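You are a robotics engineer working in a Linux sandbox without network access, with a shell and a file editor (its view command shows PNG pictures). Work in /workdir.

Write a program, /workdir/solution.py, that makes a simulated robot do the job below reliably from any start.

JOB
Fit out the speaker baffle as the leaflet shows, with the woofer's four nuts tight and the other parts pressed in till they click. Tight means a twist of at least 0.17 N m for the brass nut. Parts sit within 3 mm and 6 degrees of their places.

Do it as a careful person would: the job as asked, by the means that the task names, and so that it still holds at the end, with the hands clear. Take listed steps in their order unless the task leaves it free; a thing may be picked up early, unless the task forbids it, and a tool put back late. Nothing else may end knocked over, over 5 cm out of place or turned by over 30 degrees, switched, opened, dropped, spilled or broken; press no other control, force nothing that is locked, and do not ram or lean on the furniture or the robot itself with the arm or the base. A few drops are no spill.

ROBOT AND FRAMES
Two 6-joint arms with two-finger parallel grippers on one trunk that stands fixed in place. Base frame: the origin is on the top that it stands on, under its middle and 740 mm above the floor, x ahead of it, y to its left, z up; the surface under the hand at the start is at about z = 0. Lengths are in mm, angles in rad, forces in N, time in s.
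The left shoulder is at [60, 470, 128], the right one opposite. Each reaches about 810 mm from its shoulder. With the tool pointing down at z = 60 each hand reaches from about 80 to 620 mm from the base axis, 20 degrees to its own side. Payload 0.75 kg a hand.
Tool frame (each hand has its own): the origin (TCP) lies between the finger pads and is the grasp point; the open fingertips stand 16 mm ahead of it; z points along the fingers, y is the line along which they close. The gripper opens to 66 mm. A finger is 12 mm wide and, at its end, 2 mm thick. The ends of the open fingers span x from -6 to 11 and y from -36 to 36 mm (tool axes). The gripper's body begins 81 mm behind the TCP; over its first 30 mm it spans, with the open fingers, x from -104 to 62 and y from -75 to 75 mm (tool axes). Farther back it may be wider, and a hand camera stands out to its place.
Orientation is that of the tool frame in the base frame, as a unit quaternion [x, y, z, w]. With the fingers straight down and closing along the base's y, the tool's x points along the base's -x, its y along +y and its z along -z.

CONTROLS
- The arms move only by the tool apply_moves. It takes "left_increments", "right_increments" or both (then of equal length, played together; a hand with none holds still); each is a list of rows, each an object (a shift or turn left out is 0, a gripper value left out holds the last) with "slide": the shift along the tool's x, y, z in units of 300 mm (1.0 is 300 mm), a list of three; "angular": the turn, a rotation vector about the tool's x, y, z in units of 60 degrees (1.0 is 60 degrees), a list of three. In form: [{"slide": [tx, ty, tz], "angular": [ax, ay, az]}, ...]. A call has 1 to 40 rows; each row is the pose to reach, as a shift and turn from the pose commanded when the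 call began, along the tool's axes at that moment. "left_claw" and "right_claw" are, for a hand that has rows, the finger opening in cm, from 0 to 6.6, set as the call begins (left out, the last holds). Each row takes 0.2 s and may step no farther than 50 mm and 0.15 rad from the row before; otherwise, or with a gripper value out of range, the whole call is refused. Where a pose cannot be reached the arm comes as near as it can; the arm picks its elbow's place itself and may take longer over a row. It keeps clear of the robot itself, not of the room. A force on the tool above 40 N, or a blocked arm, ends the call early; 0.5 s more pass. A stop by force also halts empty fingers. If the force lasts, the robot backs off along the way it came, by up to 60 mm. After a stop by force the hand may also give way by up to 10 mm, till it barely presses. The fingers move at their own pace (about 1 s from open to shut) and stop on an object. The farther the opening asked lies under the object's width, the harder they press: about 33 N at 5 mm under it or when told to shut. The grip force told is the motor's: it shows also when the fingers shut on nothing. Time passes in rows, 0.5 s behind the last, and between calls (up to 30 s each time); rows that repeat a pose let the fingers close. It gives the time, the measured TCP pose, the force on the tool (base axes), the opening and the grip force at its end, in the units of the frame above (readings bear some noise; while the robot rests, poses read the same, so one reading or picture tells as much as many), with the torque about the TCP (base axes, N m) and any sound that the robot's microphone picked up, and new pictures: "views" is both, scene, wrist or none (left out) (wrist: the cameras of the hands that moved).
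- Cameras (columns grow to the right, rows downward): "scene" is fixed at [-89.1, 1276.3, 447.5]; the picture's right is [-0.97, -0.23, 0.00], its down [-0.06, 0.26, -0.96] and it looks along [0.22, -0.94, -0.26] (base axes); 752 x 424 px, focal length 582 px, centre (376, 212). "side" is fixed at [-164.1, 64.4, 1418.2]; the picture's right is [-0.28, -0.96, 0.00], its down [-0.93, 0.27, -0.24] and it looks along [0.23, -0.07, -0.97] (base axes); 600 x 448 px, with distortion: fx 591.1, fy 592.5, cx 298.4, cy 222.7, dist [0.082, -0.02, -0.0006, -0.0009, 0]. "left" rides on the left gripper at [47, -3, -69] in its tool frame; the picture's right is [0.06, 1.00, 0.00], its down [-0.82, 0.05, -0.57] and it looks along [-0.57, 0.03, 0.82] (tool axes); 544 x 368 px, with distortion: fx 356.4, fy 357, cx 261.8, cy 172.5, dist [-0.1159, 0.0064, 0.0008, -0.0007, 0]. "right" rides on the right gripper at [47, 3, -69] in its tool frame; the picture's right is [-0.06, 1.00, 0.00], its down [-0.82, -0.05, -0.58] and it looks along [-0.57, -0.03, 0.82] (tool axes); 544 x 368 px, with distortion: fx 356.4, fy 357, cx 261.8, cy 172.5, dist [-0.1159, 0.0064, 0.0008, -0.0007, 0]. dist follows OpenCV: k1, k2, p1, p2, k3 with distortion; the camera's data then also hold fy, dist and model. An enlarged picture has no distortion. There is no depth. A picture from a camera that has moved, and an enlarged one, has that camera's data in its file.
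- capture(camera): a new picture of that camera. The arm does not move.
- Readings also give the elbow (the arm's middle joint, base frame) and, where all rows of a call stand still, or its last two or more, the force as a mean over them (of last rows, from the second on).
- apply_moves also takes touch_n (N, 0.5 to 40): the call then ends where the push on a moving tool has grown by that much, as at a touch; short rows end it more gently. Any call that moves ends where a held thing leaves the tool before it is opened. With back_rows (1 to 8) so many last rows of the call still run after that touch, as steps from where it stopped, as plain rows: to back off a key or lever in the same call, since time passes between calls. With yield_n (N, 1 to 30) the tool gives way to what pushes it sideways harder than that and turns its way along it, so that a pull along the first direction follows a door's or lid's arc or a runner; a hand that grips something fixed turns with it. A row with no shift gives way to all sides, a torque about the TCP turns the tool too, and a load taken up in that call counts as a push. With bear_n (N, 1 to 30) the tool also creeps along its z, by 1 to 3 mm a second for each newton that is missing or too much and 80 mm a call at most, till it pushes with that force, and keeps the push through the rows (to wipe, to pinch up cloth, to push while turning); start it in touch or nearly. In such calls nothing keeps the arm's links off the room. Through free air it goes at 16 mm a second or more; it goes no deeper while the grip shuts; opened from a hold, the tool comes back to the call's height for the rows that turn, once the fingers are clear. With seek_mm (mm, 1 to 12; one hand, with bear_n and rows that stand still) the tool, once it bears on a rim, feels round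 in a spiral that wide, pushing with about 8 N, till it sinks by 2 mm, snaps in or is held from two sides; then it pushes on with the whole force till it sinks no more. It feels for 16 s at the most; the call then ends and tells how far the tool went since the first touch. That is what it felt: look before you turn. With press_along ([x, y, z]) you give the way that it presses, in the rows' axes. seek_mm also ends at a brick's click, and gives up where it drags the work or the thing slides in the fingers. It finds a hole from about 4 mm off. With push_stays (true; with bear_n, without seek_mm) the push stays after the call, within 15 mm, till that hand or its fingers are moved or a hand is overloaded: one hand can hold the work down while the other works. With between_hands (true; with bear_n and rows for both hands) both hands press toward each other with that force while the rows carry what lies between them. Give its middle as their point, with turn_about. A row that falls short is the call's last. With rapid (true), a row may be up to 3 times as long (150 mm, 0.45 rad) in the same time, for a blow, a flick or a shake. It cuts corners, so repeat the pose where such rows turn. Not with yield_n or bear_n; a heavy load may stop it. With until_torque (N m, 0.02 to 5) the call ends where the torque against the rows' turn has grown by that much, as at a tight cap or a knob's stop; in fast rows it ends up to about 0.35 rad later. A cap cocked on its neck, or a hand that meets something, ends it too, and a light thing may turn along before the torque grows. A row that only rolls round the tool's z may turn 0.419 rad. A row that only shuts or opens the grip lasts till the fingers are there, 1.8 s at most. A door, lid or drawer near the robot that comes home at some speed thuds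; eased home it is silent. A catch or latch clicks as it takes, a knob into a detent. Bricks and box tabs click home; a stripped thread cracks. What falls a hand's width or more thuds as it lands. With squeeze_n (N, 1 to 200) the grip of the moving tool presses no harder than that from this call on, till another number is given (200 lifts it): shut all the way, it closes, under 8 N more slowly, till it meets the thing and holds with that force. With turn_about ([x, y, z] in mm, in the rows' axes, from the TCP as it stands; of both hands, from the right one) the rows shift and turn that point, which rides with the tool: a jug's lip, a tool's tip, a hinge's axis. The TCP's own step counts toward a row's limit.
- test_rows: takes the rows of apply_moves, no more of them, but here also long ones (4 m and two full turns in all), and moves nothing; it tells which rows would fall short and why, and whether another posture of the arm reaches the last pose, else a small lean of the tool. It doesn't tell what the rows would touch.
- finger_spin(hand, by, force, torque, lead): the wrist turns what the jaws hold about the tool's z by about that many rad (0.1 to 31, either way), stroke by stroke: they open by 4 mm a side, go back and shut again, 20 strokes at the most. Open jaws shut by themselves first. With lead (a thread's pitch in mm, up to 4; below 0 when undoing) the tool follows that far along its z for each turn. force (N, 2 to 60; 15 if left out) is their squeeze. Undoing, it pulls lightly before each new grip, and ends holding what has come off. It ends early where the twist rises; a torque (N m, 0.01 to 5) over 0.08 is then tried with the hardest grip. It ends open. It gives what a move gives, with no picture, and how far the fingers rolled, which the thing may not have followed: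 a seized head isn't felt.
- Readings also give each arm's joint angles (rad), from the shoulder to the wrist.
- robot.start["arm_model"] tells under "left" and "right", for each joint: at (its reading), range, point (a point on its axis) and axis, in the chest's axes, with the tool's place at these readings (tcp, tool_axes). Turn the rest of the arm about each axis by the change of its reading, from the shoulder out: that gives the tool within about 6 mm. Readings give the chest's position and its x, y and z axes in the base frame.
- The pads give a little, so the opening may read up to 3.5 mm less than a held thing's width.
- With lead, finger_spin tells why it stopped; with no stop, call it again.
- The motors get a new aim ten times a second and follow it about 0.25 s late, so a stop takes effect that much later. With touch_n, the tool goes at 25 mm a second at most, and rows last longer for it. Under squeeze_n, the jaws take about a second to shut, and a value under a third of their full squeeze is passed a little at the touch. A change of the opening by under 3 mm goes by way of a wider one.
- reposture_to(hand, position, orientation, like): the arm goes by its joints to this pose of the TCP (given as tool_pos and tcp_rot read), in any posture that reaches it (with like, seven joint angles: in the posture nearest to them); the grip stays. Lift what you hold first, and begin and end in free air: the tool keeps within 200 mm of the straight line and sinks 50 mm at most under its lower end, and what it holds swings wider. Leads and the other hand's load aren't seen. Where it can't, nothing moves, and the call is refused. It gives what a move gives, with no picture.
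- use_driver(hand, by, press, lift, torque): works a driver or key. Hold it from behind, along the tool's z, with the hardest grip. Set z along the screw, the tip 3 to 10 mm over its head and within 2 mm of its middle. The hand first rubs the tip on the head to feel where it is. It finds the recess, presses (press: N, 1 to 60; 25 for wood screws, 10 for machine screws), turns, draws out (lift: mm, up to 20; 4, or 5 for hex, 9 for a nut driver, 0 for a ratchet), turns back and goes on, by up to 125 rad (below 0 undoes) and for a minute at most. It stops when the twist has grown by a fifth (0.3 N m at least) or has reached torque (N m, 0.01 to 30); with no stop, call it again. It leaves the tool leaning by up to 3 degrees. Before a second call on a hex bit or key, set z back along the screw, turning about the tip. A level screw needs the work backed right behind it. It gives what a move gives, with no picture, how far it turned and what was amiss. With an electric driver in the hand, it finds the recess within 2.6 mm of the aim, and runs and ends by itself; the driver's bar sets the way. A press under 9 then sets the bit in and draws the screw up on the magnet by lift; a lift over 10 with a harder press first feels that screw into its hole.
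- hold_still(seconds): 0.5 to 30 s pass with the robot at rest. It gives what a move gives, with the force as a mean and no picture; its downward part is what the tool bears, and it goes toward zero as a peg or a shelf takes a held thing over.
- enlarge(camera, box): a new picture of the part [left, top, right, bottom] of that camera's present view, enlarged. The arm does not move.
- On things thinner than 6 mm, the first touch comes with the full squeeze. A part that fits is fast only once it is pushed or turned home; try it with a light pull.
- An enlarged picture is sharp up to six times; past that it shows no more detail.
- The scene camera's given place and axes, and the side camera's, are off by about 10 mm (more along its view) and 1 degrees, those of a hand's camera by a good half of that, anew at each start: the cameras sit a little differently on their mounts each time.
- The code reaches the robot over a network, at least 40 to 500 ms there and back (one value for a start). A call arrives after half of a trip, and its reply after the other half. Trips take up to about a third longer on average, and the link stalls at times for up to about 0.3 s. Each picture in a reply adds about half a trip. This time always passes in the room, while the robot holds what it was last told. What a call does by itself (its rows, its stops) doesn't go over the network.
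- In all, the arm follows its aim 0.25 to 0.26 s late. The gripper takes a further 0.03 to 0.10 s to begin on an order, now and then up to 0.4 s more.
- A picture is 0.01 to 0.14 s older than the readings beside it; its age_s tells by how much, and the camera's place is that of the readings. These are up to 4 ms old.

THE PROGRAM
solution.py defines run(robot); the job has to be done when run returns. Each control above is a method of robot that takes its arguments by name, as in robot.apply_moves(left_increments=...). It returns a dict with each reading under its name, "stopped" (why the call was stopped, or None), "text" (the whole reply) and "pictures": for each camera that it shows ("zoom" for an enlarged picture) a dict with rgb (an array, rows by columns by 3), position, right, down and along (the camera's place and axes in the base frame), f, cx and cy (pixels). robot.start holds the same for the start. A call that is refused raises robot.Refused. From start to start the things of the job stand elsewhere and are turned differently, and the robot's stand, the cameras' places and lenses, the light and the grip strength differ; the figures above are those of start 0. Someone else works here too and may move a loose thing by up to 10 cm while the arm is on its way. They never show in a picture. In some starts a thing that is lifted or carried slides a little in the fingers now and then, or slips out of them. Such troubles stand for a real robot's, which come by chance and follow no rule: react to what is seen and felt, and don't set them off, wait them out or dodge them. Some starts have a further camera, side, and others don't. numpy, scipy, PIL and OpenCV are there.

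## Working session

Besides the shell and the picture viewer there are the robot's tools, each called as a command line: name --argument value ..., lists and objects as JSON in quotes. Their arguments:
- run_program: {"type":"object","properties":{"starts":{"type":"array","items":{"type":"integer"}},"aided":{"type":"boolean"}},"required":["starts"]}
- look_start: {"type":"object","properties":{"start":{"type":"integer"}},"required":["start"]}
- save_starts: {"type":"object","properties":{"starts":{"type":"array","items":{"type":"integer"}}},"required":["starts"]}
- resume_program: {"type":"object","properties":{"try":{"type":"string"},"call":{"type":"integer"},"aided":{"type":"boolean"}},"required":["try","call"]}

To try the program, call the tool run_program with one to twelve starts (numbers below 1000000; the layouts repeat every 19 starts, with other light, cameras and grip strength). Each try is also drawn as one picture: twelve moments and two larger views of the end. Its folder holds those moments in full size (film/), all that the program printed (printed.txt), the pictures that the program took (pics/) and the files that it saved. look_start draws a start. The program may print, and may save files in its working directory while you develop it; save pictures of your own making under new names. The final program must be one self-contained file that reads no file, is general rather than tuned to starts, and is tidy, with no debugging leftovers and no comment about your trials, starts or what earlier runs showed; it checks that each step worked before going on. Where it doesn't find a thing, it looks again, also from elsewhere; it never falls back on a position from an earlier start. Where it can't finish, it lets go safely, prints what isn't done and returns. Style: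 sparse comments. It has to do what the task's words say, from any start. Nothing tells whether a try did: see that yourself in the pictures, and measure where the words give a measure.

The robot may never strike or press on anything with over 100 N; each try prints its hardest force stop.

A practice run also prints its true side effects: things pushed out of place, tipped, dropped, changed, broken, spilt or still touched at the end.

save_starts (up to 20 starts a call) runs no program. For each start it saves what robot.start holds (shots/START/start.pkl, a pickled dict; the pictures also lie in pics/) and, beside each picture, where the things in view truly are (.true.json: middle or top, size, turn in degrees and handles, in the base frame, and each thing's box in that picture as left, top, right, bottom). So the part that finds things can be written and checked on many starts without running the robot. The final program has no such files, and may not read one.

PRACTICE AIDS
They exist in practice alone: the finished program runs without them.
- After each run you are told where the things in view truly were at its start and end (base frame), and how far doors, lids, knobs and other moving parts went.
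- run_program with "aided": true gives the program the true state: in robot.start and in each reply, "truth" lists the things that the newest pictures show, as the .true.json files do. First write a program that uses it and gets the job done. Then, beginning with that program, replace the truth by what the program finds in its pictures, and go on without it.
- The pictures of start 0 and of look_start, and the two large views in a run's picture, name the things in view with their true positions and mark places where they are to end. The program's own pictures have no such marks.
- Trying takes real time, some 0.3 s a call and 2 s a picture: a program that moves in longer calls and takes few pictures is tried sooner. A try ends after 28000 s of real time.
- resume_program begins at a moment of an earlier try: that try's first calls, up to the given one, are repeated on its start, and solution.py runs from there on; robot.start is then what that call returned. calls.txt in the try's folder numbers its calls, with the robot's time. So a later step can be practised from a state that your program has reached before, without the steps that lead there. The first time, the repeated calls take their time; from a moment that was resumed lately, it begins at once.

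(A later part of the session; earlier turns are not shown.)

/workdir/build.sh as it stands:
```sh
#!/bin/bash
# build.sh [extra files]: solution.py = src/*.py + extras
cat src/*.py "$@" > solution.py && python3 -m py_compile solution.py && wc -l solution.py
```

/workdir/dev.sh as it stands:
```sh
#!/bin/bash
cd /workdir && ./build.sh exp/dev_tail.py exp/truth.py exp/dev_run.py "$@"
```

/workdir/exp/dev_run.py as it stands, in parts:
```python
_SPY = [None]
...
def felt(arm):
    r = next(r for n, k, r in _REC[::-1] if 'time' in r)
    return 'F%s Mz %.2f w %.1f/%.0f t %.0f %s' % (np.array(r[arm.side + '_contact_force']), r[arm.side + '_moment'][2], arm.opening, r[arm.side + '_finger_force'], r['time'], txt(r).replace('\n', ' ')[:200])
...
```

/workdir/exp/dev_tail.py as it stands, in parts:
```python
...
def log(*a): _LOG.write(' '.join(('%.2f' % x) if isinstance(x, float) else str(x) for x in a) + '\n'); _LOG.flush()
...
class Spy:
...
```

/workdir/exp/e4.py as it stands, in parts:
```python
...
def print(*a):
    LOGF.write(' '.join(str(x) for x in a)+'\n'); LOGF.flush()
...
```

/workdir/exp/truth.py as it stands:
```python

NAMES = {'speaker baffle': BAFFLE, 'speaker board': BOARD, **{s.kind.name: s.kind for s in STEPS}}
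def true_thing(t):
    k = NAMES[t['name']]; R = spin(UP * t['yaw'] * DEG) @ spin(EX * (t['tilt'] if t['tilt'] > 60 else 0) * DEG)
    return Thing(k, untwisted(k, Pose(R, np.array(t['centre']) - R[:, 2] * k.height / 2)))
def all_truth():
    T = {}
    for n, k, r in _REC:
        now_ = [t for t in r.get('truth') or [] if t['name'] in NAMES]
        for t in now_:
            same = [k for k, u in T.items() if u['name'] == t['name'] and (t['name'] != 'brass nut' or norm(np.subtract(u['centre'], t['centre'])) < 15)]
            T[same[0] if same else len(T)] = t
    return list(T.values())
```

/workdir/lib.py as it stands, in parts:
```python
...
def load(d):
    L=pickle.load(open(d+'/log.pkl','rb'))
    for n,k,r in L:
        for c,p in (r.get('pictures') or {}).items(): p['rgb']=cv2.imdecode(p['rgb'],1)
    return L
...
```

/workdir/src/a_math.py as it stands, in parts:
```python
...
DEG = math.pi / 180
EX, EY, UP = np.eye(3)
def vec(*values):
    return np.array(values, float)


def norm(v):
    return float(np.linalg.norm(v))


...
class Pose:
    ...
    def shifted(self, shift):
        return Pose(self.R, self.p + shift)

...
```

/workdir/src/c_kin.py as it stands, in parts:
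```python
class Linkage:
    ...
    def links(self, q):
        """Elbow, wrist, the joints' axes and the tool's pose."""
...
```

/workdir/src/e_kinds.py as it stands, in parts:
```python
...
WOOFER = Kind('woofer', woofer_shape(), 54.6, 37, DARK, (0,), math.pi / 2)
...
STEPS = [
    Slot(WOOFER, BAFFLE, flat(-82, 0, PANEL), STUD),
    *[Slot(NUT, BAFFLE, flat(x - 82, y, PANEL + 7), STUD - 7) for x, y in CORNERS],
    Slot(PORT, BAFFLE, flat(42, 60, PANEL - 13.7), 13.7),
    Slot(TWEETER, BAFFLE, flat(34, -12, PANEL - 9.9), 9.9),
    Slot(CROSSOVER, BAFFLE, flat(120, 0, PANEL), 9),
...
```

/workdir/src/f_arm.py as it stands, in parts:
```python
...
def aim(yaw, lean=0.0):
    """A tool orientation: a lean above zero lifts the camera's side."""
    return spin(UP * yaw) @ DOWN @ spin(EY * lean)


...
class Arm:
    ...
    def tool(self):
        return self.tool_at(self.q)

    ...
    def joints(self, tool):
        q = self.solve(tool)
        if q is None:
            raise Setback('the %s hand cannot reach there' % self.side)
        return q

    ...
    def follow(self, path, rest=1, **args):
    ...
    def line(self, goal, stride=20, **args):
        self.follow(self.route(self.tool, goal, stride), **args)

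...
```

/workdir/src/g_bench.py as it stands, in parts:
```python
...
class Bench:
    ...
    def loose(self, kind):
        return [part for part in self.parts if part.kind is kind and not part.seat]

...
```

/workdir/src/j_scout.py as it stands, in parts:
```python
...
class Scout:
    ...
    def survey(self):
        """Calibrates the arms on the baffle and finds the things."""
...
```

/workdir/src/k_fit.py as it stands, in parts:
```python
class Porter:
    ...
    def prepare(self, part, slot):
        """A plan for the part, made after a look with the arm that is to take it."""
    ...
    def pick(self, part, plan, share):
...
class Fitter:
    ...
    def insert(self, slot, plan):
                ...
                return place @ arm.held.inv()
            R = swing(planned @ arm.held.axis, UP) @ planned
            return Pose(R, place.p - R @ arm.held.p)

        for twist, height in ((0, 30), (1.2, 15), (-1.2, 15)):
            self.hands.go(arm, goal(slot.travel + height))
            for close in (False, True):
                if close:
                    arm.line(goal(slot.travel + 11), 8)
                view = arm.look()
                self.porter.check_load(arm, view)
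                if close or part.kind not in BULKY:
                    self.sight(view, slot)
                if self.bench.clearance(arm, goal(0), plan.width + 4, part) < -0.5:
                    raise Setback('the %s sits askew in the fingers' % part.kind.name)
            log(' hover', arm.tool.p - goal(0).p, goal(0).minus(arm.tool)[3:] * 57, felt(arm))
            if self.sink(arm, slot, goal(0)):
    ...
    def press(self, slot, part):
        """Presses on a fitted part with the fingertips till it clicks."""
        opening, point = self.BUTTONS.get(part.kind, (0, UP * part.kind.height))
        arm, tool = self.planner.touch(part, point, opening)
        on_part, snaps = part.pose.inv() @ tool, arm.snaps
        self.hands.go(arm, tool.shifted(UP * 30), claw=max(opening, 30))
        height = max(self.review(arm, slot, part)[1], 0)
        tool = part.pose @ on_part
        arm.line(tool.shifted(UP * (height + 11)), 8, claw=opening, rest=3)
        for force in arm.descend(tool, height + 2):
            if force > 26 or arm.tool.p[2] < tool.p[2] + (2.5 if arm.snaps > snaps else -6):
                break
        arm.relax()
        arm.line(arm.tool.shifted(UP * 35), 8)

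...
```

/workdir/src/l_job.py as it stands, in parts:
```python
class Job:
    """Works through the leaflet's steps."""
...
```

```bash
cd /workdir; sed -i 's/arm.line(goal(slot.travel + 11), 8)/arm.line(goal(slot.travel + 13), 8)/; s/arm.line(tool.shifted(UP \* (height + 11)), 8, claw=opening, rest=3)/arm.line(tool.shifted(UP * (height + 13)), 8, claw=opening, rest=3)/' src/k_fit.py; grep -n -v -E "stroke|turn |tighten" runs/012_start21/out.txt | tail -32 | cut -c1-260; echo; grep -n -v -E "stroke|turn |tighten" runs/012_start26/out.txt | tail -60 | cut -c1-300
```

```text
326:DONE small coil clicks 5 1203.10
327: recognise resistor moved [-0.3  0.1 -2.7] foot [ 169.4 -363.9    5.5] tilt 89.38 0.76 132
328:  truth T[162, -369, 6] tilt 90 yaw -152 1209.00
329:SETBACK there is no way to grasp the resistor 1209.00 
330: recognise resistor moved [-0.4  0.2 -0.4] foot [ 176.3 -376.9    5.2] tilt 90.28 0.90 193
331:  truth T[162, -369, 6] tilt 90 yaw -152 1225.40
332:SETBACK there is no way to grasp the resistor 1225.40 
333: recognise resistor moved [-0.2  0.1  0.1] foot [ 176.  -376.7    5.3] tilt 90.13 0.91 193
334:  truth T[162, -369, 6] tilt 90 yaw -152 1236.60
335:SETBACK there is no way to grasp the resistor 1236.60 
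336: recognise resistor moved [0.2 0.1 0.1] foot [ 176.3 -376.6    5.4] tilt 90.50 0.88 193
337:  truth T[162, -369, 6] tilt 90 yaw -152 1248.50
338:SETBACK there is no way to grasp the resistor 1248.50 
339: recognise resistor moved [-0.3 -0.2 -0.3] foot [ 176.  -376.8    5.1] tilt 90.47 0.89 193
340:  truth T[162, -369, 6] tilt 90 yaw -152 1261.40
341:SETBACK there is no way to grasp the resistor 1261.40 
342: recognise resistor moved [ 0.1 -0.1  0.2] foot [ 176.1 -376.9    5.4] tilt 90.53 0.89 193
343:  truth T[162, -369, 6] tilt 90 yaw -152 1274.50
344:SETBACK there is no way to grasp the resistor 1274.50 
345: recognise resistor moved [ 0.1  0.2 -0.1] foot [ 176.2 -376.7    5.3] tilt 90.34 0.89 193
346:  truth T[162, -369, 6] tilt 90 yaw -152 1287.00
347:SETBACK there is no way to grasp the resistor 1287.00 
348: recognise resistor moved [-0.3 -0.1  0. ] foot [ 175.9 -376.8    5.3] tilt 90.33 0.90 193
349:  truth T[162, -369, 6] tilt 90 yaw -152 1298.20
350:SETBACK there is no way to grasp the resistor 1298.20 
351: recognise resistor moved [ 0.  -0.4 -0.2] foot [ 175.9 -377.2    5.1] tilt 90.88 0.87 193
352:  truth T[162, -369, 6] tilt 90 yaw -152 1309.30
353:SETBACK there is no way to grasp the resistor 1309.30 
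354: recognise resistor moved [-0.2  0.4  0.4] foot [ 175.8 -376.7    5.4] tilt 90.00 0.90 193
355:  truth T[162, -369, 6] tilt 90 yaw -152 1320.00
356:SETBACK there is no way to grasp the resistor 1320.00 
357:END 1331.30

198: review [-0.3 -1.6 -0.4] 0.68 140 T[365, 119, 49] tilt 0 yaw -121 T[313, -16, 29] tilt 0 yaw -90
199: carrier [ 0.5 -0.1 -0.4] yaw -90.18 z 10.14 0.66 139 0.78 75
200: review [-0.3 -1.3 -0.7] 0.74 140 T[365, 119, 49] tilt 0 yaw -121 T[313, -16, 29] tilt 0 yaw -90
201: screw left -2.80 2.80 717.90
216: carrier [-0.4  1.5 -0.8] yaw -89.82 z 9.30 0.69 101 0.67 45
217: review [-0.  -0.3 -4.1] 0.67 141 T[364, 120, 44] tilt 0 yaw -151 T[312, -16, 29] tilt 0 yaw -89
220: carrier [-0.1  0.2 -0.2] yaw -89.59 z 9.15 0.69 95 0.67 45
221: review [ 0.1 -0.2 -3.9] 0.64 140 T[364, 120, 44] tilt 0 yaw -155 T[312, -16, 29] tilt 0 yaw -89
224:DONE brass nut clicks 0 813.00
225: recognise port tube moved [ 1.3 -2.  -1.3] foot [ 215.8 -447.2   20.7] tilt 93.10 0.63 380
226:  truth T[223, -478, 18] tilt 92 yaw -172 823.00
227:port tube right relay 7.70 lean 40.00 to [ 242.9 -341.5    9. ] tilt 0.00 t 823.00
228: before grasp [ 0.3 -0.2 -0.7 -0.3 -0.   0.2] 0.74 304 T[223, -478, 18] tilt 92 yaw -172
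229:SETBACK the right hand fell short 838.30 
230: recognise port tube moved [-0.2  0.4  0.4] foot [ 216.  -447.1   20.7] tilt 93.16 0.63 380
231:  truth T[223, -478, 18] tilt 92 yaw -172 849.50
232:port tube right relay 8.43 lean 50.00 to [ 242.9 -341.5    9. ] tilt 0.00 t 849.50
233: before grasp [ 0.2 -1.   0.5 -0.1  0.  -0. ] 0.65 211 T[223, -478, 18] tilt 92 yaw -172
234:SETBACK the right hand fell short 859.60 
235: recognise port tube moved [-1.4  2.6 -0.1] foot [ 214.8 -445.5   21.1] tilt 93.18 0.66 381
236:  truth T[223, -478, 18] tilt 92 yaw -172 870.30
237:port tube right relay 9.24 lean 40.00 to [ 242.9 -341.5    9. ] tilt 0.00 t 870.30
238: before grasp [ 1.2 -2.2 -0.8 -0.4  0.   0.1] 0.73 301 T[223, -478, 18] tilt 92 yaw -172
239:SETBACK the right hand fell short 882.60 
240: recognise port tube moved [-0.2  0.9  0.1] foot [ 215.8 -446.8   20.7] tilt 93.31 0.63 380
241:  truth T[223, -478, 18] tilt 92 yaw -172 893.80
242:port tube right relay 10.04 lean 50.00 to [ 242.9 -341.5    9. ] tilt 0.00 t 893.80
243: before grasp [ 0.5 -1.1  0.5  0.1 -0.   0. ] 0.66 211 T[223, -478, 18] tilt 92 yaw -172
244:SETBACK the right hand fell short 904.10 
245: recognise port tube moved [-1.6  1.9 -0.3] foot [ 214.6 -446.    20.7] tilt 93.08 0.66 381
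246:  truth T[223, -478, 18] tilt 92 yaw -172 914.70
247:port tube right relay 10.71 lean 40.00 to [ 242.9 -341.5    9. ] tilt 0.00 t 914.70
248: before grasp [ 1.  -1.6 -0.4 -0.3 -0.   0.1] 0.74 304 T[223, -478, 18] tilt 92 yaw -172
249:SETBACK the right hand fell short 928.20 
250: recognise port tube moved [0.4 0.4 0.1] foot [ 216.2 -447.2   20.6] tilt 93.08 0.62 380
251:  truth T[223, -478, 18] tilt 92 yaw -172 939.00
252:port tube right relay 11.38 lean 50.00 to [ 242.9 -341.5    9. ] tilt 0.00 t 939.00
253: before grasp [-0.1 -0.7  0.6  0.1 -0.   0.1] 0.65 215 T[223, -478, 18] tilt 92 yaw -172
254:SETBACK the right hand fell short 949.70 
255: recognise port tube moved [-1.5  2.1 -0.4] foot [ 214.6 -445.8   20.8] tilt 93.15 0.66 381
256:  truth T[223, -478, 18] tilt 92 yaw -172 960.30
257:port tube right relay 12.24 lean 40.00 to [ 242.9 -341.5    9. ] tilt 0.00 t 960.30
258: before grasp [ 1.2 -1.6 -1.  -0.4 -0.   0.2] 0.74 301 T[223, -478, 18] tilt 92 yaw -172
259:SETBACK the right hand fell short 974.20 
260: recognise port tube moved [-0.1  0.2  0.6] foot [ 215.9 -447.3   20.7] tilt 93.13 0.63 380
261:  truth T[223, -478, 18] tilt 92 yaw -172 985.30
262:port tube right relay 12.95 lean 50.00 to [ 242.9 -341.5    9. ] tilt 0.00 t 985.30
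263: before grasp [ 0.2 -0.7  0.4  0.2 -0.   0. ] 0.63 211 T[223, -478, 18] tilt 92 yaw -172
264:SETBACK the right hand fell short 995.90 
265: recognise port tube moved [-1.1  2.   0. ] foot [ 214.9 -445.9   21. ] tilt 93.15 0.66 381
266:  truth T[223, -478, 18] tilt 92 yaw -172 1006.60
267:port tube right relay 13.62 lean 40.00 to [ 242.9 -341.5    9. ] tilt 0.00 t 1006.60
268: before grasp [ 1.3 -1.5 -0.8 -0.3  0.   0.1] 0.75 300 T[223, -478, 18] tilt 92 yaw -172
269:SETBACK the right hand fell short 1020.00 
270: recognise port tube moved [-0.4  0.4  0.6] foot [ 216. -447.   21.] tilt 93.13 0.63 380
271:  truth T[223, -478, 18] tilt 92 yaw -172 1031.10
272:port tube right relay 14.46 lean 50.00 to [ 242.9 -341.5    9. ] tilt 0.00 t 1031.10
273: before grasp [ 0.2 -0.7  0.3  0.3 -0.  -0.1] 0.67 213 T[223, -478, 18] tilt 92 yaw -172
274:SETBACK the right hand fell short 1041.60 
275:END 1049.60
```

```bash
cd /workdir; grep -n -v -E "stroke|turn |tighten|candidates" runs/012_start34/out.txt | head -70 | cut -c1-330
```

```text
1:sights ['l', 'l', 'l', 'l', 'l', 'r', 'r', 'r', 'r', 'r', 'r', 'r', 'r', 'r'] shots ['l', 'l', 'l', 'l', 'l', 'l', 'l', 'l', 'l', 'l', 'l', 'l', 'r', 'r', 'r', 'r', 'r', 'r', 'r', 'r', 'r', 'r', 'r', 'r', 'r', 'r', 'r', 'r', 'r', 'r']
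2:misfit 0.52 2.81
3:board [ 326.7 -223.4   -0. ] -90.42 0.62
4:leaflet [ 511.7 -224.4    2. ] -90.97 0.89
25:left [-0.   0.3  0.2] [ 0.1 -0.2 -0.7 -1.7 -0.  -0.1  0.1  0.1] [ 4.9 -3.  -1.2] [ 0.6  0.4 -0.7]
26:right [ 0.  -0.3  1.3] [-0.2 -0.1 -0.1 -0.8  1.1  3.9  0.1  0.1] [ 2.6 -1.  -7.7] [-0.5 -0.2  0.1]
27:surveyed 232.50 missing [] ('off', [])
28: recognise woofer moved [-0.4  0.3 -1.3] foot [344.8  82.8   9.2] tilt 0.11 0.63 620
29:  truth T[346, 86, 38] tilt 0 yaw -2 275.20
30:woofer right final 3.24 lean 24.00 to [-82.   0.  24.] tilt 0.00 t 275.20
31: carrier [0.3 0.1 0.3] yaw -90.50 z 9.30 0.77 263 0.75 263
32: before grasp [ 0.   0.1 -0.1 -0.5  0.3 -0.2] 0.63 339 T[346, 86, 38] tilt 0 yaw -2
33: gripped 55.20 of 54.60 [ 0.4 -0.4 -0.1] F[-0.2 -3.9  5. ] Mz -0.19 w 55.2/23 t 289 
34:SETBACK the right hand was stopped 292.20 stopped in row 7 (right hand): the arm was blocked;=
35: in hand [-13.1  -0.1   0.1   0.2  -9.7   1. ] [ 8.6 -0.1 51.1] 0.46 276 55.30
36: set down [ 1.5 -0.6 -0.5] F[ -7.5 -11.1  -5.7] Mz 0.00 w 55.3/23 t 298 
37: recognise woofer moved [-1.1 -0.8  0.1] foot [345.4  81.4   8.8] tilt 0.40 0.64 649
38:  truth T[347, 85, 38] tilt 0 yaw -3 308.50
39:woofer right final 3.26 lean 24.00 to [-82.   0.  24.] tilt 0.00 t 308.50
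40: carrier [-0.6  0.3  0.1] yaw -90.40 z 9.41 0.77 217 0.76 217
41: before grasp [ 0.3  0.1  0.4 -0.2  0.2  0. ] 0.61 325 T[347, 85, 38] tilt 0 yaw -3
42: gripped 55.30 of 54.60 [ 0.9  0.5 -1.9] F[0.7 1.1 2.5] Mz -0.17 w 55.3/23 t 324 
43:SETBACK the right hand was stopped 326.60 stopped in row 7 (right hand): the arm was blocked;=
44: in hand [-11.2  -0.5  -0.9   1.4  -9.3   2. ] [10.4 -0.5 52.2] 0.57 264 55.00
45: set down [2.1 0.7 0.2] F[ -6.5 -12.6  -6.4] Mz 0.01 w 55.0/22 t 333 
46: recognise woofer moved [ 1.9  1.7 -0.3] foot [349.8  83.9   9.1] tilt 0.24 0.63 646
47:  truth T[351, 87, 38] tilt 0 yaw -3 342.00
48:woofer right final 3.30 lean 24.00 to [-82.   0.  24.] tilt 0.00 t 342.00
49: carrier [ 0.5 -0.3  0.3] yaw -90.39 z 9.67 0.77 201 0.77 201
50: before grasp [-0.2 -0.4 -0.1 -0.4  0.4 -0.2] 0.63 350 T[351, 87, 38] tilt 0 yaw -3
51: gripped 55.40 of 54.60 [-0.6 -0.6 -0.8] F[-5.3 -7.2  0.1] Mz -0.12 w 55.4/23 t 359 
52:SETBACK the right hand was stopped 362.00 stopped in row 7 (right hand): the arm was blocked;=
53: in hand [-9.4 -0.2  0.1  1.1 -9.4  1.4] [13.4 -0.2 51.5] 0.58 255 55.10
54: set down [2.1 0.6 0.6] F[ -7.4 -13.2  -5.2] Mz 0.02 w 55.1/22 t 368 
55: recognise woofer moved [ 1.   1.1 -0.4] foot [352.8  85.5   9.1] tilt 0.20 0.63 632
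56:  truth T[354, 88, 38] tilt 0 yaw -4 379.00
57:woofer right final 3.35 lean 24.00 to [-82.   0.  24.] tilt 0.00 t 379.00
58: carrier [-0.5  0.1 -0.2] yaw -90.55 z 9.46 0.77 230 0.75 230
59: before grasp [-0.5 -0.4 -0.  -0.5  0.4 -0.2] 0.63 345 T[354, 88, 38] tilt 0 yaw -4
60: gripped 55.50 of 54.60 [-0.4 -0.4 -2.5] F[-3.  -2.   3.9] Mz -0.16 w 55.5/23 t 394 
61:SETBACK the right hand was stopped 397.30 stopped in row 7 (right hand): the arm was blocked;=
62: in hand [-13.3  -0.3   0.1   0.6  -9.4   0.9] [ 9.6 -0.3 53.2] 0.48 278 55.60
63: set down [ 1.9 -0.4  0.3] F[ -6.9 -12.8  -7.8] Mz -0.02 w 55.6/23 t 403 
64: recognise woofer moved [-0.6 -1.2 -0.4] foot [353.7  83.6   8.9] tilt 0.37 0.64 639
65:  truth T[355, 87, 38] tilt 0 yaw -5 413.00
66:woofer right final 3.35 lean 24.00 to [-82.   0.  24.] tilt 0.00 t 413.00
67: carrier [ 0.3 -0.3  0.1] yaw -90.55 z 9.56 0.76 226 0.75 226
68: before grasp [ 0.4  0.3  0.2 -0.3  0.1 -0.2] 0.60 327 T[355, 87, 38] tilt 0 yaw -5
69: gripped 55.30 of 54.60 [-0.1 -0.1  0.3] F[1.5 4.  0.1] Mz -0.03 w 55.3/23 t 428 
70:SETBACK the right hand was stopped 430.70 stopped in row 7 (right hand): the arm was blocked;=
71: in hand [-9.8 -0.  -1.   1.  -9.4  2.3] [11.8 -0.  49.7] 0.58 252 55.20
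72: set down [1.9 2.4 7.4] F[-6.1 -9.7 -0.9] Mz -0.10 w 55.2/23 t 437 
73: recognise woofer moved [-1.  -0.1 -7.6] foot [355.   85.9   8.9] tilt 0.32 0.63 624
74:  truth T[356, 90, 38] tilt 0 yaw -6 446.60
75:woofer right final 3.40 lean 24.00 to [-82.   0.  24.] tilt 0.00 t 446.60
76: carrier [-0.2 -0.1 -0.1] yaw -90.53 z 9.47 0.77 223 0.75 223
77: before grasp [ 0.4  0.5 -0.4 -0.4  0.1  0. ] 0.61 322 T[356, 90, 38] tilt 0 yaw -6
78: gripped 55.10 of 54.60 [-0.3 -0.2 -0.1] F[ 0.1 -0.2 -0.4] Mz 0.04 w 55.1/23 t 460 
79:SETBACK the right hand was stopped 463.50 stopped in row 7 (right hand): the arm was blocked;=
80: in hand [-10.7  -0.1  -1.    0.9  -9.1   1.8] [11.6 -0.1 49.7] 0.57 255 55.00
81: set down [1.  0.4 0.9] F[ -7.1 -12.9  -6.4] Mz -0.04 w 55.0/23 t 470 
82: recognise woofer moved [ 0.5  0.9 -0.1] foot [357.   87.9   9.2] tilt 0.21 0.62 623
83:  truth T[358, 91, 38] tilt 0 yaw -6 479.20
84:woofer right final 3.43 lean 24.00 to [-82.   0.  24.] tilt 0.00 t 479.20
85: carrier [ 0.4  0.6 -0.1] yaw -90.42 z 9.41 0.77 227 0.75 227
86: before grasp [ 0.2  0.2 -0.1 -0.6  0.3 -0.1] 0.63 340 T[358, 91, 38] tilt 0 yaw -6
87: gripped 55.40 of 54.60 [ 1.   0.4 -0.8] F[-4.5 -8.8 -1.4] Mz -0.03 w 55.4/23 t 496 
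88:SETBACK the right hand was stopped 499.00 stopped in row 7 (right hand): the arm was blocked;=
89: in hand [-9.3 -0.1 -1.5  0.8 -9.1  1.9] [11.6 -0.1 50.6] 0.57 258 55.30
90: set down [ 0.8 -0.5  0.8] F[ -7.1 -13.   -6.2] Mz 0.00 w 55.3/23 t 505 
```

```bash
cd /workdir; cat > tmp/c1.py <<'E'
import pickle,numpy as np,sys
np.set_printoptions(precision=2,suppress=True,linewidth=200)
d,t0,t1=sys.argv[1],float(sys.argv[2]),float(sys.argv[3])
L=pickle.load(open('runs/'+d+'/log.pkl','rb'))
for i,(n,k,r) in enumerate(L):
    if t0<=r.get('time',-1)<=t1:
        s='left' if 'left_increments' in k else 'right'
        rows=k.get(s+'_increments',[])
        print(i,r['time'],n,s,{a:b for a,b in k.items() if 'incre' not in a},len(rows),'pos',r[s+'_tool_pos'],'F',r[s+'_contact_force'],'M',r[s+'_moment'],'q',r[s+'_joint angles'],'w',r[s+'_grip_width'])
        t=' | '.join(l for l in r['text'].split('\n') if not l.startswith(('left','right','chest','time','truth','stops so far')))
        if t.strip(' |'): print('    ',t[:400])
        if len(sys.argv)>4: print(np.array([np.r_[np.array(x['slide'])*300,np.array(x['angular'])*60] for x in rows]))
E
python3 tmp/c1.py 012_start34 286 299; python3 tmp/c1.py 012_start34 292 292.5 1;  python3 tmp/c1.py 012_start26 828 842
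```

```text
144 286.7 apply_moves right {} 7 pos [345.0, 86.4, 65.5] F [-4.6, -7.6, -0.7] M [-0.17, 0.05, -0.02] q [1.107, 0.75, 0.0, 1.021, -0.03, 0.942, 0.045] w 66.0
145 287.6 apply_moves right {} 2 pos [342.1, 89.7, 65.7] F [-3.9, -9.5, -0.9] M [0.16, -0.07, 0.03] q [1.115, 0.759, 0.0, 1.005, -0.042, 0.951, 0.058] w 66.0
146 289.1 apply_moves right {'right_claw': 0.0} 1 pos [342.6, 89.5, 65.5] F [-0.2, -3.9, 5.0] M [-0.38, -0.1, -0.19] q [1.114, 0.761, 0.0, 1.002, -0.042, 0.955, 0.058] w 55.2
147 290.3 apply_moves right {} 3 pos [340.4, 87.0, 71.5] F [-2.8, -5.1, -7.9] M [0.15, -0.09, -0.02] q [1.114, 0.759, 0.0, 0.977, -0.033, 1.005, 0.049] w 55.2
148 292.2 apply_moves right {} 14 pos [346.7, 45.8, 66.8] F [-4.4, -6.7, -7.0] M [0.02, 0.01, 0.01] q [1.061, 0.717, 0.0, 1.042, 0.005, 1.112, -0.037] w 55.3
     stopped in row 7 (right hand): the arm was blocked; the commanded pose is now the measured one
149 293.0 apply_moves right {'right_claw': 0.0} 1 pos [345.5, 47.8, 61.5] F [-5.1, -9.2, -6.1] M [0.14, -0.03, 0.0] q [1.066, 0.735, 0.0, 1.026, 0.003, 1.122, -0.033] w 55.3
150 295.8 apply_moves right {} 11 pos [340.7, 93.2, 75.2] F [1.5, 2.7, -2.6] M [-0.19, 0.08, 0.01] q [1.117, 0.785, 0.0, 0.916, -0.03, 1.04, 0.038] w 55.3
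152 298.4 apply_moves right {} 5 pos [342.5, 85.7, 60.6] F [-7.5, -11.1, -5.7] M [0.12, -0.13, 0.0] q [1.101, 0.901, 0.0, 0.717, 0.0, 1.264, 0.007] w 55.3
148 292.2 apply_moves right {} 14 pos [346.7, 45.8, 66.8] F [-4.4, -6.7, -7.0] M [0.02, 0.01, 0.01] q [1.061, 0.717, 0.0, 1.042, 0.005, 1.112, -0.037] w 55.3
     stopped in row 7 (right hand): the arm was blocked; the commanded pose is now the measured one
[[  -9.36   -0.21  -22.38   -0.03    0.     -0.06]
 [ -18.7    -0.42  -44.76   -0.06   -0.     -0.12]
 [ -21.38   -0.42  -50.95   -0.04    1.6    -0.23]
 [ -12.07  -19.03  -75.18   -0.16    0.21   -0.31]
 [   4.49  -32.55  -87.49   -0.34   -0.01   -0.65]
 [  24.5   -44.95  -99.23   -0.46   -0.27   -0.9 ]
 [  47.77  -56.04 -110.19   -0.51   -0.55   -1.07]
 [  74.09  -65.68 -120.16   -0.48   -0.84   -1.16]
 [ 103.23  -73.72 -128.95   -0.37   -1.16   -1.18]
 [ 134.93  -80.07 -136.37   -0.17   -1.47   -1.13]
 [ 168.92  -84.66 -142.28    0.13   -1.79   -1.02]
 [ 175.82  -84.55 -126.28   -0.15   -0.22   -0.9 ]
 [ 175.82  -84.55 -126.28   -0.15   -0.22   -0.9 ]
 [ 175.82  -84.55 -126.28   -0.15   -0.22   -0.9 ]]
394 836.3 apply_moves right {'right_claw': 4.8} 32 pos [222.0, -536.1, 45.6] F [-0.3, -1.1, 2.4] M [0.11, 0.02, 0.04] q [-0.962, 0.131, 0.0, 2.403, 0.503, 1.405, -2.841] w 47.8
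396 838.3 apply_moves right {} 8 pos [220.9, -507.0, 22.8] F [0.8, -1.0, 2.5] M [0.09, 0.04, 0.08] q [-0.89, 0.161, 0.0, 2.496, 0.56, 1.278, -2.876] w 47.8
397 839.1 apply_moves right {} 1 pos [220.8, -506.8, 22.6] F [0.6, -1.3, 2.3] M [0.11, 0.02, 0.03] q [-0.888, 0.161, 0.0, 2.498, 0.562, 1.276, -2.876] w 47.8
398 840.1 apply_moves right {'right_claw': 5.58} 1 pos [220.7, -506.7, 22.4] F [1.6, -2.6, 2.4] M [0.13, 0.02, 0.03] q [-0.888, 0.161, 0.0, 2.498, 0.562, 1.276, -2.876] w 55.9
```

View /workdir/runs/012_start34/film.png

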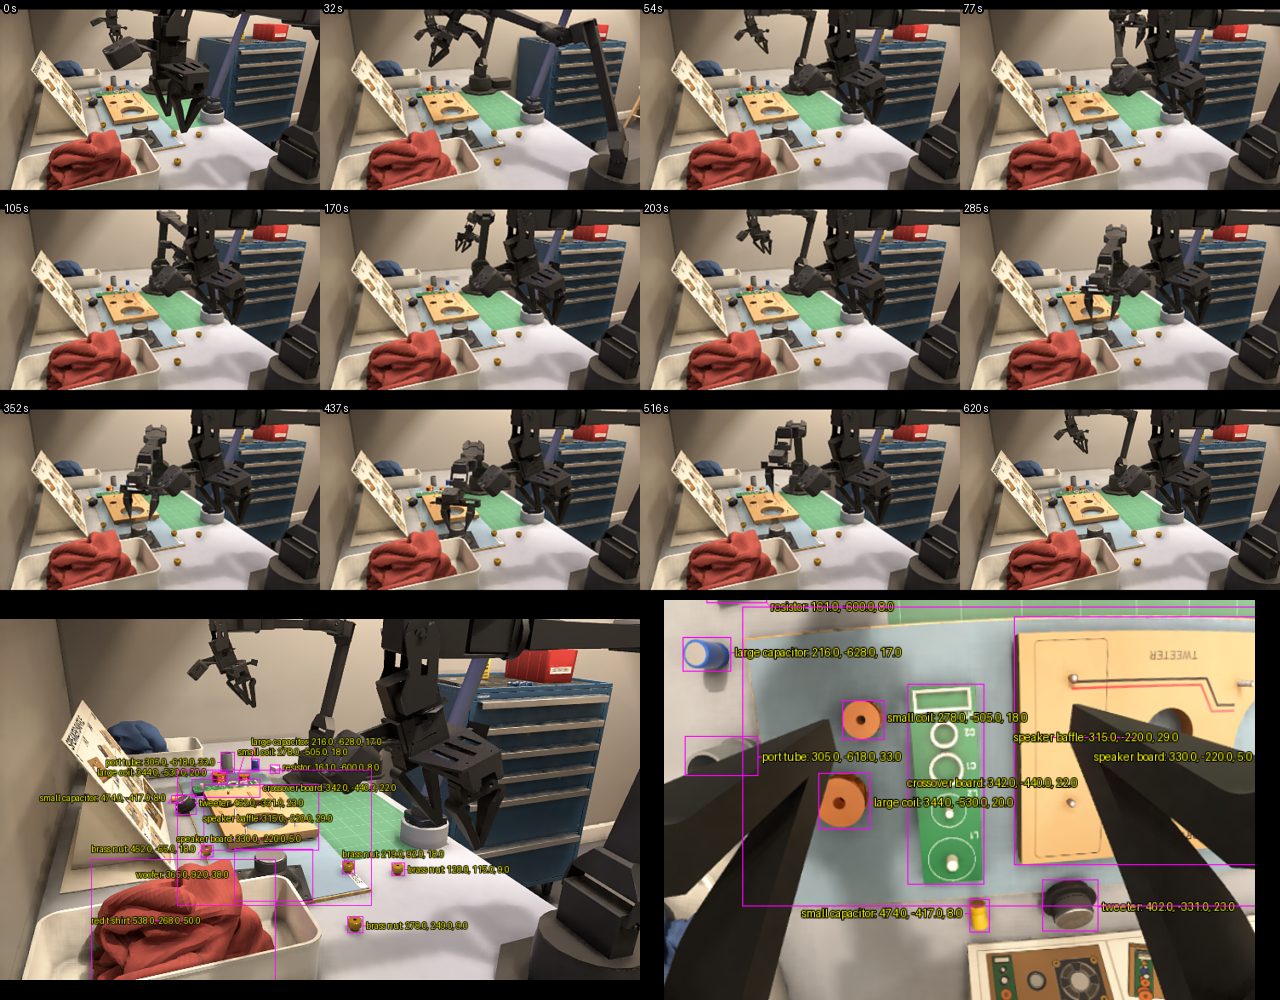

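```bash
cd /workdir; cat > tmp/w1.py <<'E'
import pickle,numpy as np,sys,glob
np.set_printoptions(precision=1,suppress=True,linewidth=200)
for d in sorted(glob.glob('runs/01[0-2]_start*')+glob.glob('runs/00[7-9]_start*')):
    try: L=pickle.load(open(d+'/log.pkl','rb'))
    except Exception: continue
    out=[]; on=False
    for i,(n,k,r) in enumerate(L):
        if n!='apply_moves': continue
        s='left' if 'left_increments' in k else 'right'
        if k.get(s+'_claw')==0 and 52<r[s+'_grip_width']<58 and r[s+'_tool_pos'][2]>45: on=True
        if on:
            p=np.array(r[s+'_tool_pos']); sh=np.array([60,470 if s=='left' else -470])
            out.append('%s r%.0f z%.0f F%.0f'%(s[0],np.linalg.norm(p[:2]-sh),p[2],r[s+'_contact_force'][2]))
            if len(out)>4: break
    print(d[5:],out)
E
python3 tmp/w1.py; python3 - <<'E'
import json,glob,numpy as np,pickle
for s in range(19):
    T={}
    for f in glob.glob('/workdir/shots/%d/pics/*.true.json'%s):
        j=json.load(open(f)); j=j if isinstance(j,list) else j.get('things',j)
        for t in j: T[t['name']]=t
    if 'woofer' in T and 'speaker baffle' in T:
        w=np.array(T['woofer']['centre'][:2]); b=np.array(T['speaker baffle']['centre'][:2])+(0,82)
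        L,R=np.array([60,470]),np.array([60,-470])
        print(s,w,b,'L %.0f %.0f  R %.0f %.0f'%(np.linalg.norm(w-L),np.linalg.norm(b-L),np.linalg.norm(w-R),np.linalg.norm(b-R)))
    else: print(s,list(T))
E
```

```text
008_start4 ['l r317 z62 F6', 'l r331 z148 F-3', 'l r335 z116 F-2', 'l r332 z116 F-5', 'l r334 z115 F-5']
008_start6 ['l r339 z61 F4', 'l r404 z149 F-2', 'l r402 z115 F-2', 'l r401 z109 F-2', 'l r401 z110 F-8']
009_start0 []
009_start1 []
009_start10 []
009_start11 []
009_start12 ['l r459 z60 F6', 'l r457 z67 F-9', 'l r595 z135 F-8', 'l r594 z93 F-4', 'l r595 z105 F-7']
009_start15 []
009_start16 []
009_start18 []
009_start2 []
009_start3 []
009_start5 []
009_start7 []
010_start0 []
010_start1 []
010_start10 []
010_start11 []
010_start14 []
010_start15 []
010_start16 []
010_start18 []
010_start2 []
010_start5 []
010_start7 []
010_start9 []
012_start20 ['l r297 z62 F8', 'l r294 z75 F-9', 'l r440 z128 F-6', 'l r445 z112 F-2', 'l r442 z105 F-3']
012_start21 ['l r320 z60 F8', 'l r320 z75 F-8', 'l r410 z123 F-5', 'l r420 z112 F-4', 'l r416 z104 F-3']
012_start22 ['l r284 z60 F7', 'l r282 z74 F-9', 'l r291 z127 F-3', 'l r291 z105 F-3', 'l r292 z104 F-2']
012_start24 ['l r340 z64 F-0', 'l r339 z76 F-9', 'l r396 z133 F-5', 'l r401 z112 F-2', 'l r399 z108 F-3']
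012_start26 ['l r385 z64 F1', 'l r383 z74 F-10', 'l r476 z134 F-5', 'l r479 z114 F-2', 'l r477 z109 F-3']
012_start29 ['r r604 z65 F-1', 'r r603 z78 F-8', 'r r574 z77 F-7', 'r r575 z75 F-6', 'r r604 z65 F-4']
012_start31 ['l r460 z60 F6', 'l r458 z66 F-9', 'l r594 z140 F-3', 'l r595 z96 F-2', 'l r596 z101 F-8']
012_start33 ['l r390 z60 F4', 'l r388 z70 F-8', 'l r482 z129 F-4', 'l r485 z111 F-3', 'l r484 z104 F-3']
012_start34 ['r r627 z66 F5', 'r r624 z72 F-8', 'r r590 z67 F-7', 'r r591 z62 F-6', 'r r629 z75 F-3']
012_start35 ['l r318 z61 F6', 'l r317 z73 F-9', 'l r327 z134 F-2', 'l r329 z106 F-2', 'l r329 z105 F-5']
0 [375. 345.] [315. 162.] L 339 400  R 874 682
1 [375. 295.] [315. 112.] L 360 440  R 827 635
2 [325. 295.] [265. 112.] L 318 413  R 810 617
3 [325. 445.] [265. 262.] L 266 292  R 953 760
4 [375. 445.] [315. 262.] L 316 329  R 968 775
5 [375. 345.] [315. 162.] L 339 400  R 874 682
6 [375. 345.] [315. 162.] L 339 400  R 874 682
7 [375. 245.] [315.  62.] L 387 481  R 781 590
8 [375. 445.] [315. 262.] L 316 329  R 968 775
9 [375.  45.] [ 385. -156.] L 529 705  R 604 452
10 [375.  45.] [ 315. -138.] L 529 659  R 604 419
11 [375. 345.] [315. 162.] L 339 400  R 874 682
12 [325.  95.] [265. -88.] L 459 594  R 624 434
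13 [375.  45.] [ 315. -138.] L 529 659  R 604 419
14 [375. 245.] [315.  62.] L 387 481  R 781 590
15 [346.  86.] [ 315. -138.] L 479 659  R 625 419
16 [375. 445.] [315. 262.] L 316 329  R 968 775
17 [345.  54.] [ 315. -138.] L 504 659  R 596 419
18 [325. 495.] [265. 312.] L 266 259  R 1001 808
```

```bash
cd /workdir; grep -v -E "stroke|turn |tighten|candidates" runs/012_start29/out.txt | sed -n 7,45p | cut -c1-250; for s in 29 31; do python3 - <<E
import pickle,numpy as np
L=pickle.load(open('runs/012_start$s/log.pkl','rb')); on=0
for i,(n,k,r) in enumerate(L):
    if n!='apply_moves': continue
    s='left' if 'left_increments' in k else 'right'
    if k.get(s+'_claw')==0 and 52<r[s+'_grip_width']<58 and r[s+'_tool_pos'][2]>45 and not on: on=1
    if 0<on<26:
        on+=1; p=np.array(r[s+'_tool_pos']); sh=np.array([60,470 if s=='left' else -470])
        print(i,r['time'],s,len(k[s+'_increments']),'r %.0f'%np.linalg.norm(p[:2]-sh),p,r[s+'_contact_force'],r[s+'_grip_width'],r[s+'_finger_force'],r['stopped'])
E
done
```

```text
surveyed 132.70 missing [] ('off', [])
 recognise woofer moved [-1.6 -0.9  0.9] foot [370.8  46.6   9.1] tilt 0.36 0.66 628
  truth T[375, 45, 38] tilt 0 yaw -86 168.10
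woofer right final 3.01 lean 12.00 to [-82.   0.  24.] tilt 0.00 t 168.10
 carrier [-1.3 -0.1  0.2] yaw -89.79 z 9.19 0.83 286 0.82 286
 before grasp [ 0.1  0.5 -0.4 -0.1 -0.1 -0.3] 0.63 367 T[375, 45, 38] tilt 0 yaw -86
 gripped 54.90 of 54.60 [-0.5 -0.8 -0.3] F[-2.8 -4.2 -1.2] Mz 0.02 w 54.9/33 t 188 
SETBACK the right hand was stopped 192.10 stopped in row 7 (right hand): the force on the tool passed its limit at 40 N (the readings are from after the stop);=
 in hand [-3.6  0.4 -1.2  0.5 -3.5  1.7] [ 9.7  0.4 51.7] 0.58 245 54.90
 set down [ 2.4 -0.1 11.4] F[ -8.1 -11.5  -6.4] Mz 0.00 w 54.9/32 t 198 
 recognise woofer moved [ -0.4  -1.4 -11.6] foot [372.6  45.    8.4] tilt 0.35 0.68 619
  truth T[377, 43, 38] tilt 0 yaw -87 211.10
woofer right final 2.99 lean 12.00 to [-82.   0.  24.] tilt 0.00 t 211.10
 carrier [ 0.3 -0.1 -0. ] yaw -89.56 z 9.17 0.83 293 0.82 293
 before grasp [-0.3 -0.2  0.4 -0.1 -0.1 -0.4] 0.67 347 T[377, 43, 38] tilt 0 yaw -87
 gripped 55.20 of 54.60 [0.1 1.5 3. ] F[2.5 2.9 0.5] Mz 0.04 w 55.2/33 t 226 
SETBACK the right hand was stopped 229.70 stopped in row 7 (right hand): the force on the tool passed its limit at 40 N (the readings are from after the stop);=
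 in hand [-3.2  0.6 -0.8 -0.  -3.3  2.4] [ 6.4  0.6 49.5] 0.61 226 55.10
 set down [ 1.3 -0.4  8.9] F[ -8.  -12.4  -6.8] Mz -0.02 w 55.0/32 t 236 
 recognise woofer moved [-0.1  0.7 -9. ] foot [373.5  44.8   8.7] tilt 0.34 0.68 629
  truth T[377, 43, 38] tilt 0 yaw -87 248.20
woofer right final 2.99 lean 12.00 to [-82.   0.  24.] tilt 0.00 t 248.20
 carrier [ 0.   0.1 -0.5] yaw -89.57 z 8.69 0.83 284 0.82 284
 before grasp [-0.5 -0.   0.  -0.1 -0.1 -0.2] 0.65 353 T[377, 43, 38] tilt 0 yaw -87
 gripped 55.50 of 54.60 [-1.   0.3 -0.6] F[3.1 6.  0.1] Mz 0.00 w 55.5/33 t 265 
SETBACK the right hand was stopped 269.10 stopped in row 7 (right hand): the force on the tool passed its limit at 40 N (the readings are from after the stop);=
 in hand [-5.2  0.2 -1.8  0.8 -5.2  2.3] [ 7.4  0.2 51.4] 0.58 234 55.10
 set down [ 2.8  0.2 10.7] F[ -8.2 -12.5  -6.6] Mz 0.01 w 55.1/32 t 276 
 recognise woofer moved [  0.    0.9 -10.6] foot [375.7  45.4   8.8] tilt 0.29 0.68 626
  truth T[379, 43, 38] tilt 0 yaw -87 288.60
woofer right final 3.06 lean 12.00 to [-82.   0.  24.] tilt 0.00 t 288.60
 carrier [-0.  -0.9  0.6] yaw -89.59 z 9.29 0.83 284 0.82 284
 before grasp [-0.7 -1.5 -0.3 -0.2 -0.1 -0.3] 0.65 346 T[379, 43, 38] tilt 0 yaw -87
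 gripped 55.30 of 54.60 [0.6 1.2 2. ] F[2.8 0.6 6.3] Mz 0.18 w 55.3/33 t 303 
SETBACK the right hand was stopped 307.30 stopped in row 7 (right hand): the force on the tool passed its limit at 40 N (the readings are from after the stop);=
 in hand [-4.9  0.6 -1.6 -0.2 -2.7  1.8] [ 5.1  0.6 49.7] 0.64 231 55.10
 set down [2.2 1.2 8.5] F[ -6.9 -10.   -6.9] Mz -0.04 w 55.1/32 t 314 
 recognise woofer moved [-0.5  0.9 -8.4] foot [376.5  45.8   8.7] tilt 0.31 0.68 632
  truth T[380, 44, 38] tilt 0 yaw -88 326.90
75 188.2 right 1 r 604 [375.4  45.5  64.7] [-2.8, -4.2, -1.2] 54.9 32.7 None
76 189.9 right 3 r 603 [374.6  44.   78.3] [-2.3, -3.3, -7.7] 54.9 32.0 None
77 192.1 right 14 r 574 [372.5  11.9  77.2] [-6.8, -10.6, -6.7] 55.3 31.9 stopped in row 7 (right hand): the force on the tool passed its limit at 40 N (the readings are from after the stop); the commanded pose is now the measured one
78 193.4 right 1 r 575 [372.6  12.4  75.2] [-6.9, -10.2, -6.3] 55.3 32.5 None
79 196.5 right 11 r 604 [373.1  46.   65.2] [8.4, 12.8, -4.5] 54.9 32.0 None
81 198.4 right 2 r 604 [377.5  44.1  74.2] [-8.1, -11.5, -6.4] 54.9 32.3 None
82 199.5 right 1 r 603 [377.2  42.4  67. ] [7.9, 12.8, -4.4] 54.9 32.9 None
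83 200.8 right 1 r 603 [378.4  42.6  75.5] [3.9, 6.4, -0.7] 65.0 0.0 None
84 203.0 right 6 r 596 [376.7  34.6 133.6] [-0.2, -1.1, -3.8] 65.0 0.0 None
85 204.1 right 1 r 596 [377.   34.8 138.1] [-4.5, -6.7, -4.1] 65.0 0.1 None
86 205.7 right 1 r 596 [376.4  34.7 139.1] [-4.2, -5.2, -2.5] 65.0 0.2 None
87 207.0 right 2 r 596 [376.6  35.  140.8] [0.5, 0.7, 0.2] 65.0 0.0 None
88 211.1 right 5 r 513 [333.1 -35.6 200.1] [5.2, 7.9, 2.1] 65.0 0.0 None
90 216.1 right 6 r 415 [ 312.8 -141.5  138.4] [3.1, 5.0, 0.8] 65.0 0.1 None
92 219.9 right 10 r 596 [374.1  36.2  97.6] [-4.1, -7.6, -0.6] 65.0 0.1 None
94 222.7 right 6 r 605 [377.9  45.2  67.2] [0.1, -0.3, 1.4] 65.0 0.0 None
95 224.0 right 2 r 602 [375.6  42.5  62.1] [5.0, 7.1, 0.1] 65.0 0.1 None
96 225.9 right 1 r 601 [376.1  41.   61.5] [2.5, 2.9, 0.5] 55.2 32.9 None
97 227.4 right 3 r 598 [374.4  38.4  69.7] [-2.2, -4.1, -8.5] 55.2 32.5 None
98 229.7 right 14 r 566 [370.5   3.   63.7] [-6.4, -8.6, -6.8] 55.2 32.9 stopped in row 7 (right hand): the force on the tool passed its limit at 40 N (the readings are from after the stop); the commanded pose is now the measured one
99 230.9 right 1 r 566 [370.7   3.   61.4] [-6.4, -9.0, -5.6] 55.1 32.2 None
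100 234.1 right 11 r 601 [374.4  41.7  62.6] [8.6, 12.3, -2.8] 55.1 33.3 None
102 236.1 right 2 r 600 [377.   39.8  69.2] [-8.0, -12.4, -6.8] 55.0 32.2 None
103 237.2 right 1 r 600 [376.9  39.9  70.3] [6.0, 8.6, -3.3] 55.0 32.6 None
104 238.6 right 1 r 600 [377.2  39.8  70.1] [4.1, 7.4, -1.5] 65.1 0.1 None
93 205.6 left 1 r 460 [325.1  93.8  59.9] [-2.5, 2.1, 6.4] 55.4 20.5 None
94 206.9 left 3 r 458 [323.8  95.3  66.3] [-0.3, -0.1, -8.8] 55.4 21.0 None
95 210.2 left 12 r 594 [263.8 -87.6 140. ] [0.6, -1.1, -3.4] 55.4 20.6 None
97 212.5 left 6 r 595 [265.5 -88.4  96.2] [0.8, -0.3, -2.4] 55.4 21.3 None
99 214.0 left 2 r 596 [265.3 -89.1 100.8] [-1.1, 3.9, -7.9] 55.4 20.8 None
100 215.2 left 2 r 595 [265.1 -88.7  99.7] [4.0, -8.7, -3.2] 55.4 20.9 None
101 216.3 left 2 r 594 [264.9 -87.9  97. ] [4.3, -11.5, -4.0] 55.4 20.3 None
102 217.4 left 2 r 594 [264.7 -88.1  96.9] [0.0, 0.1, -8.5] 55.4 20.0 None
103 218.5 left 2 r 595 [265.1 -88.8 102. ] [1.4, -5.7, -6.1] 55.4 20.2 None
104 220.1 left 4 r 595 [265.3 -88.7 100.4] [3.4, -10.8, -4.6] 55.4 20.9 None
105 221.6 left 4 r 595 [265.7 -88.2  97.3] [3.9, -9.9, -4.7] 55.4 20.6 None
106 223.1 left 4 r 595 [264.9 -88.1  93.6] [2.0, -3.0, -3.6] 55.4 21.0 None
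107 224.7 left 4 r 595 [264.9 -88.7  89.7] [1.7, -5.0, -3.5] 55.4 21.1 None
108 226.2 left 4 r 594 [264.7 -88.1  84.7] [2.9, -5.2, -3.4] 55.4 21.3 None
109 227.6 left 3 r 595 [265.1 -88.2  85.6] [-2.3, 6.3, -6.4] 55.4 20.6 None
110 245.3 left 5 r 595 [266.5 -87.9  79.9] [-3.3, -6.6, 1.8] 55.3 20.4 None
111 246.7 left 3 r 594 [266.2 -87.1  79.8] [-2.1, -11.3, 12.1] 55.3 20.7 None
112 247.7 left 1 r 593 [266.  -86.3  80.1] [-4.9, -0.7, -1.7] 55.3 20.7 None
113 249.8 left 1 r 593 [265.9 -86.5  80.1] [-2.2, 5.1, -1.3] 64.4 0.0 None
114 251.7 left 6 r 583 [270.8 -73.5 116.4] [-1.0, 0.6, -3.1] 64.4 0.1 None
116 260.1 left 21 r 212 [270.5 442.2 245.1] [4.7, -0.5, 1.3] 64.4 0.0 None
117 265.3 right 22 r 516 [207.2  24.3  72.6] [0.7, 1.8, 2.1] 65.8 0.0 None
119 270.9 right 4 r 526 [207.3  35.3  55.7] [-2.6, -7.6, 0.5] 35.7 0.0 None
121 273.1 right 5 r 526 [208.2  34.3  33. ] [0.2, 1.0, 2.4] 35.7 0.1 None
122 274.2 right 1 r 525 [208.   34.2  31.7] [-2.0, -4.1, 4.9] 20.6 21.0 None
```

```bash
cd /workdir; cat > exp/e12.py <<'E'

def experiment(robot):
    spy = _SPY[0] = Spy(robot)
    job = Job(spy); job.scout.survey()
    part = job.bench.loose(WOOFER)[0]
    plan, share = job.porter.prepare(part, STEPS[0]); arm = plan.arm
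    job.porter.pick(part, plan, share)
    sh = arm.linkage.shoulder * (1, 1, 0)
    heading = math.atan2(-400, 200)
    out = vec(math.cos(heading), math.sin(heading), 0)
    for lean in (0, 24, -24):
        R = aim(heading, lean * DEG)
        arm.line(arm.tool.shifted(UP * (190 - arm.tool.p[2])), 15)
        arm.follow([arm.joints(Pose(R, sh + out * 430 + UP * 170))])
        for r in (460, 490, 510, 530, 550, 570, 590):
            try:
                a = Pose(R, sh + out * r + UP * 130)
                arm.line(a, 10); z0 = arm.tool.p[2]
                arm.line(a.shifted(UP * 35), 8); z1 = arm.tool.p[2]; f = felt(arm)
                arm.line(a.shifted(UP * 35), 8); z2 = arm.tool.p[2]
                log('lean', lean, 'r', r, 'wrist r', norm((arm.linkage.links(arm.q)[1] - sh)[:2]), 'z', z0 - 130, z1 - 165, z2 - 165, f)
            except Setback as s:
                log('lean', lean, 'r', r, s); break
        arm.line(Pose(R, sh + out * 430 + UP * 150), 15)
E
./dev.sh exp/res.py exp/e12.py
```

```text
2009 solution.py
```

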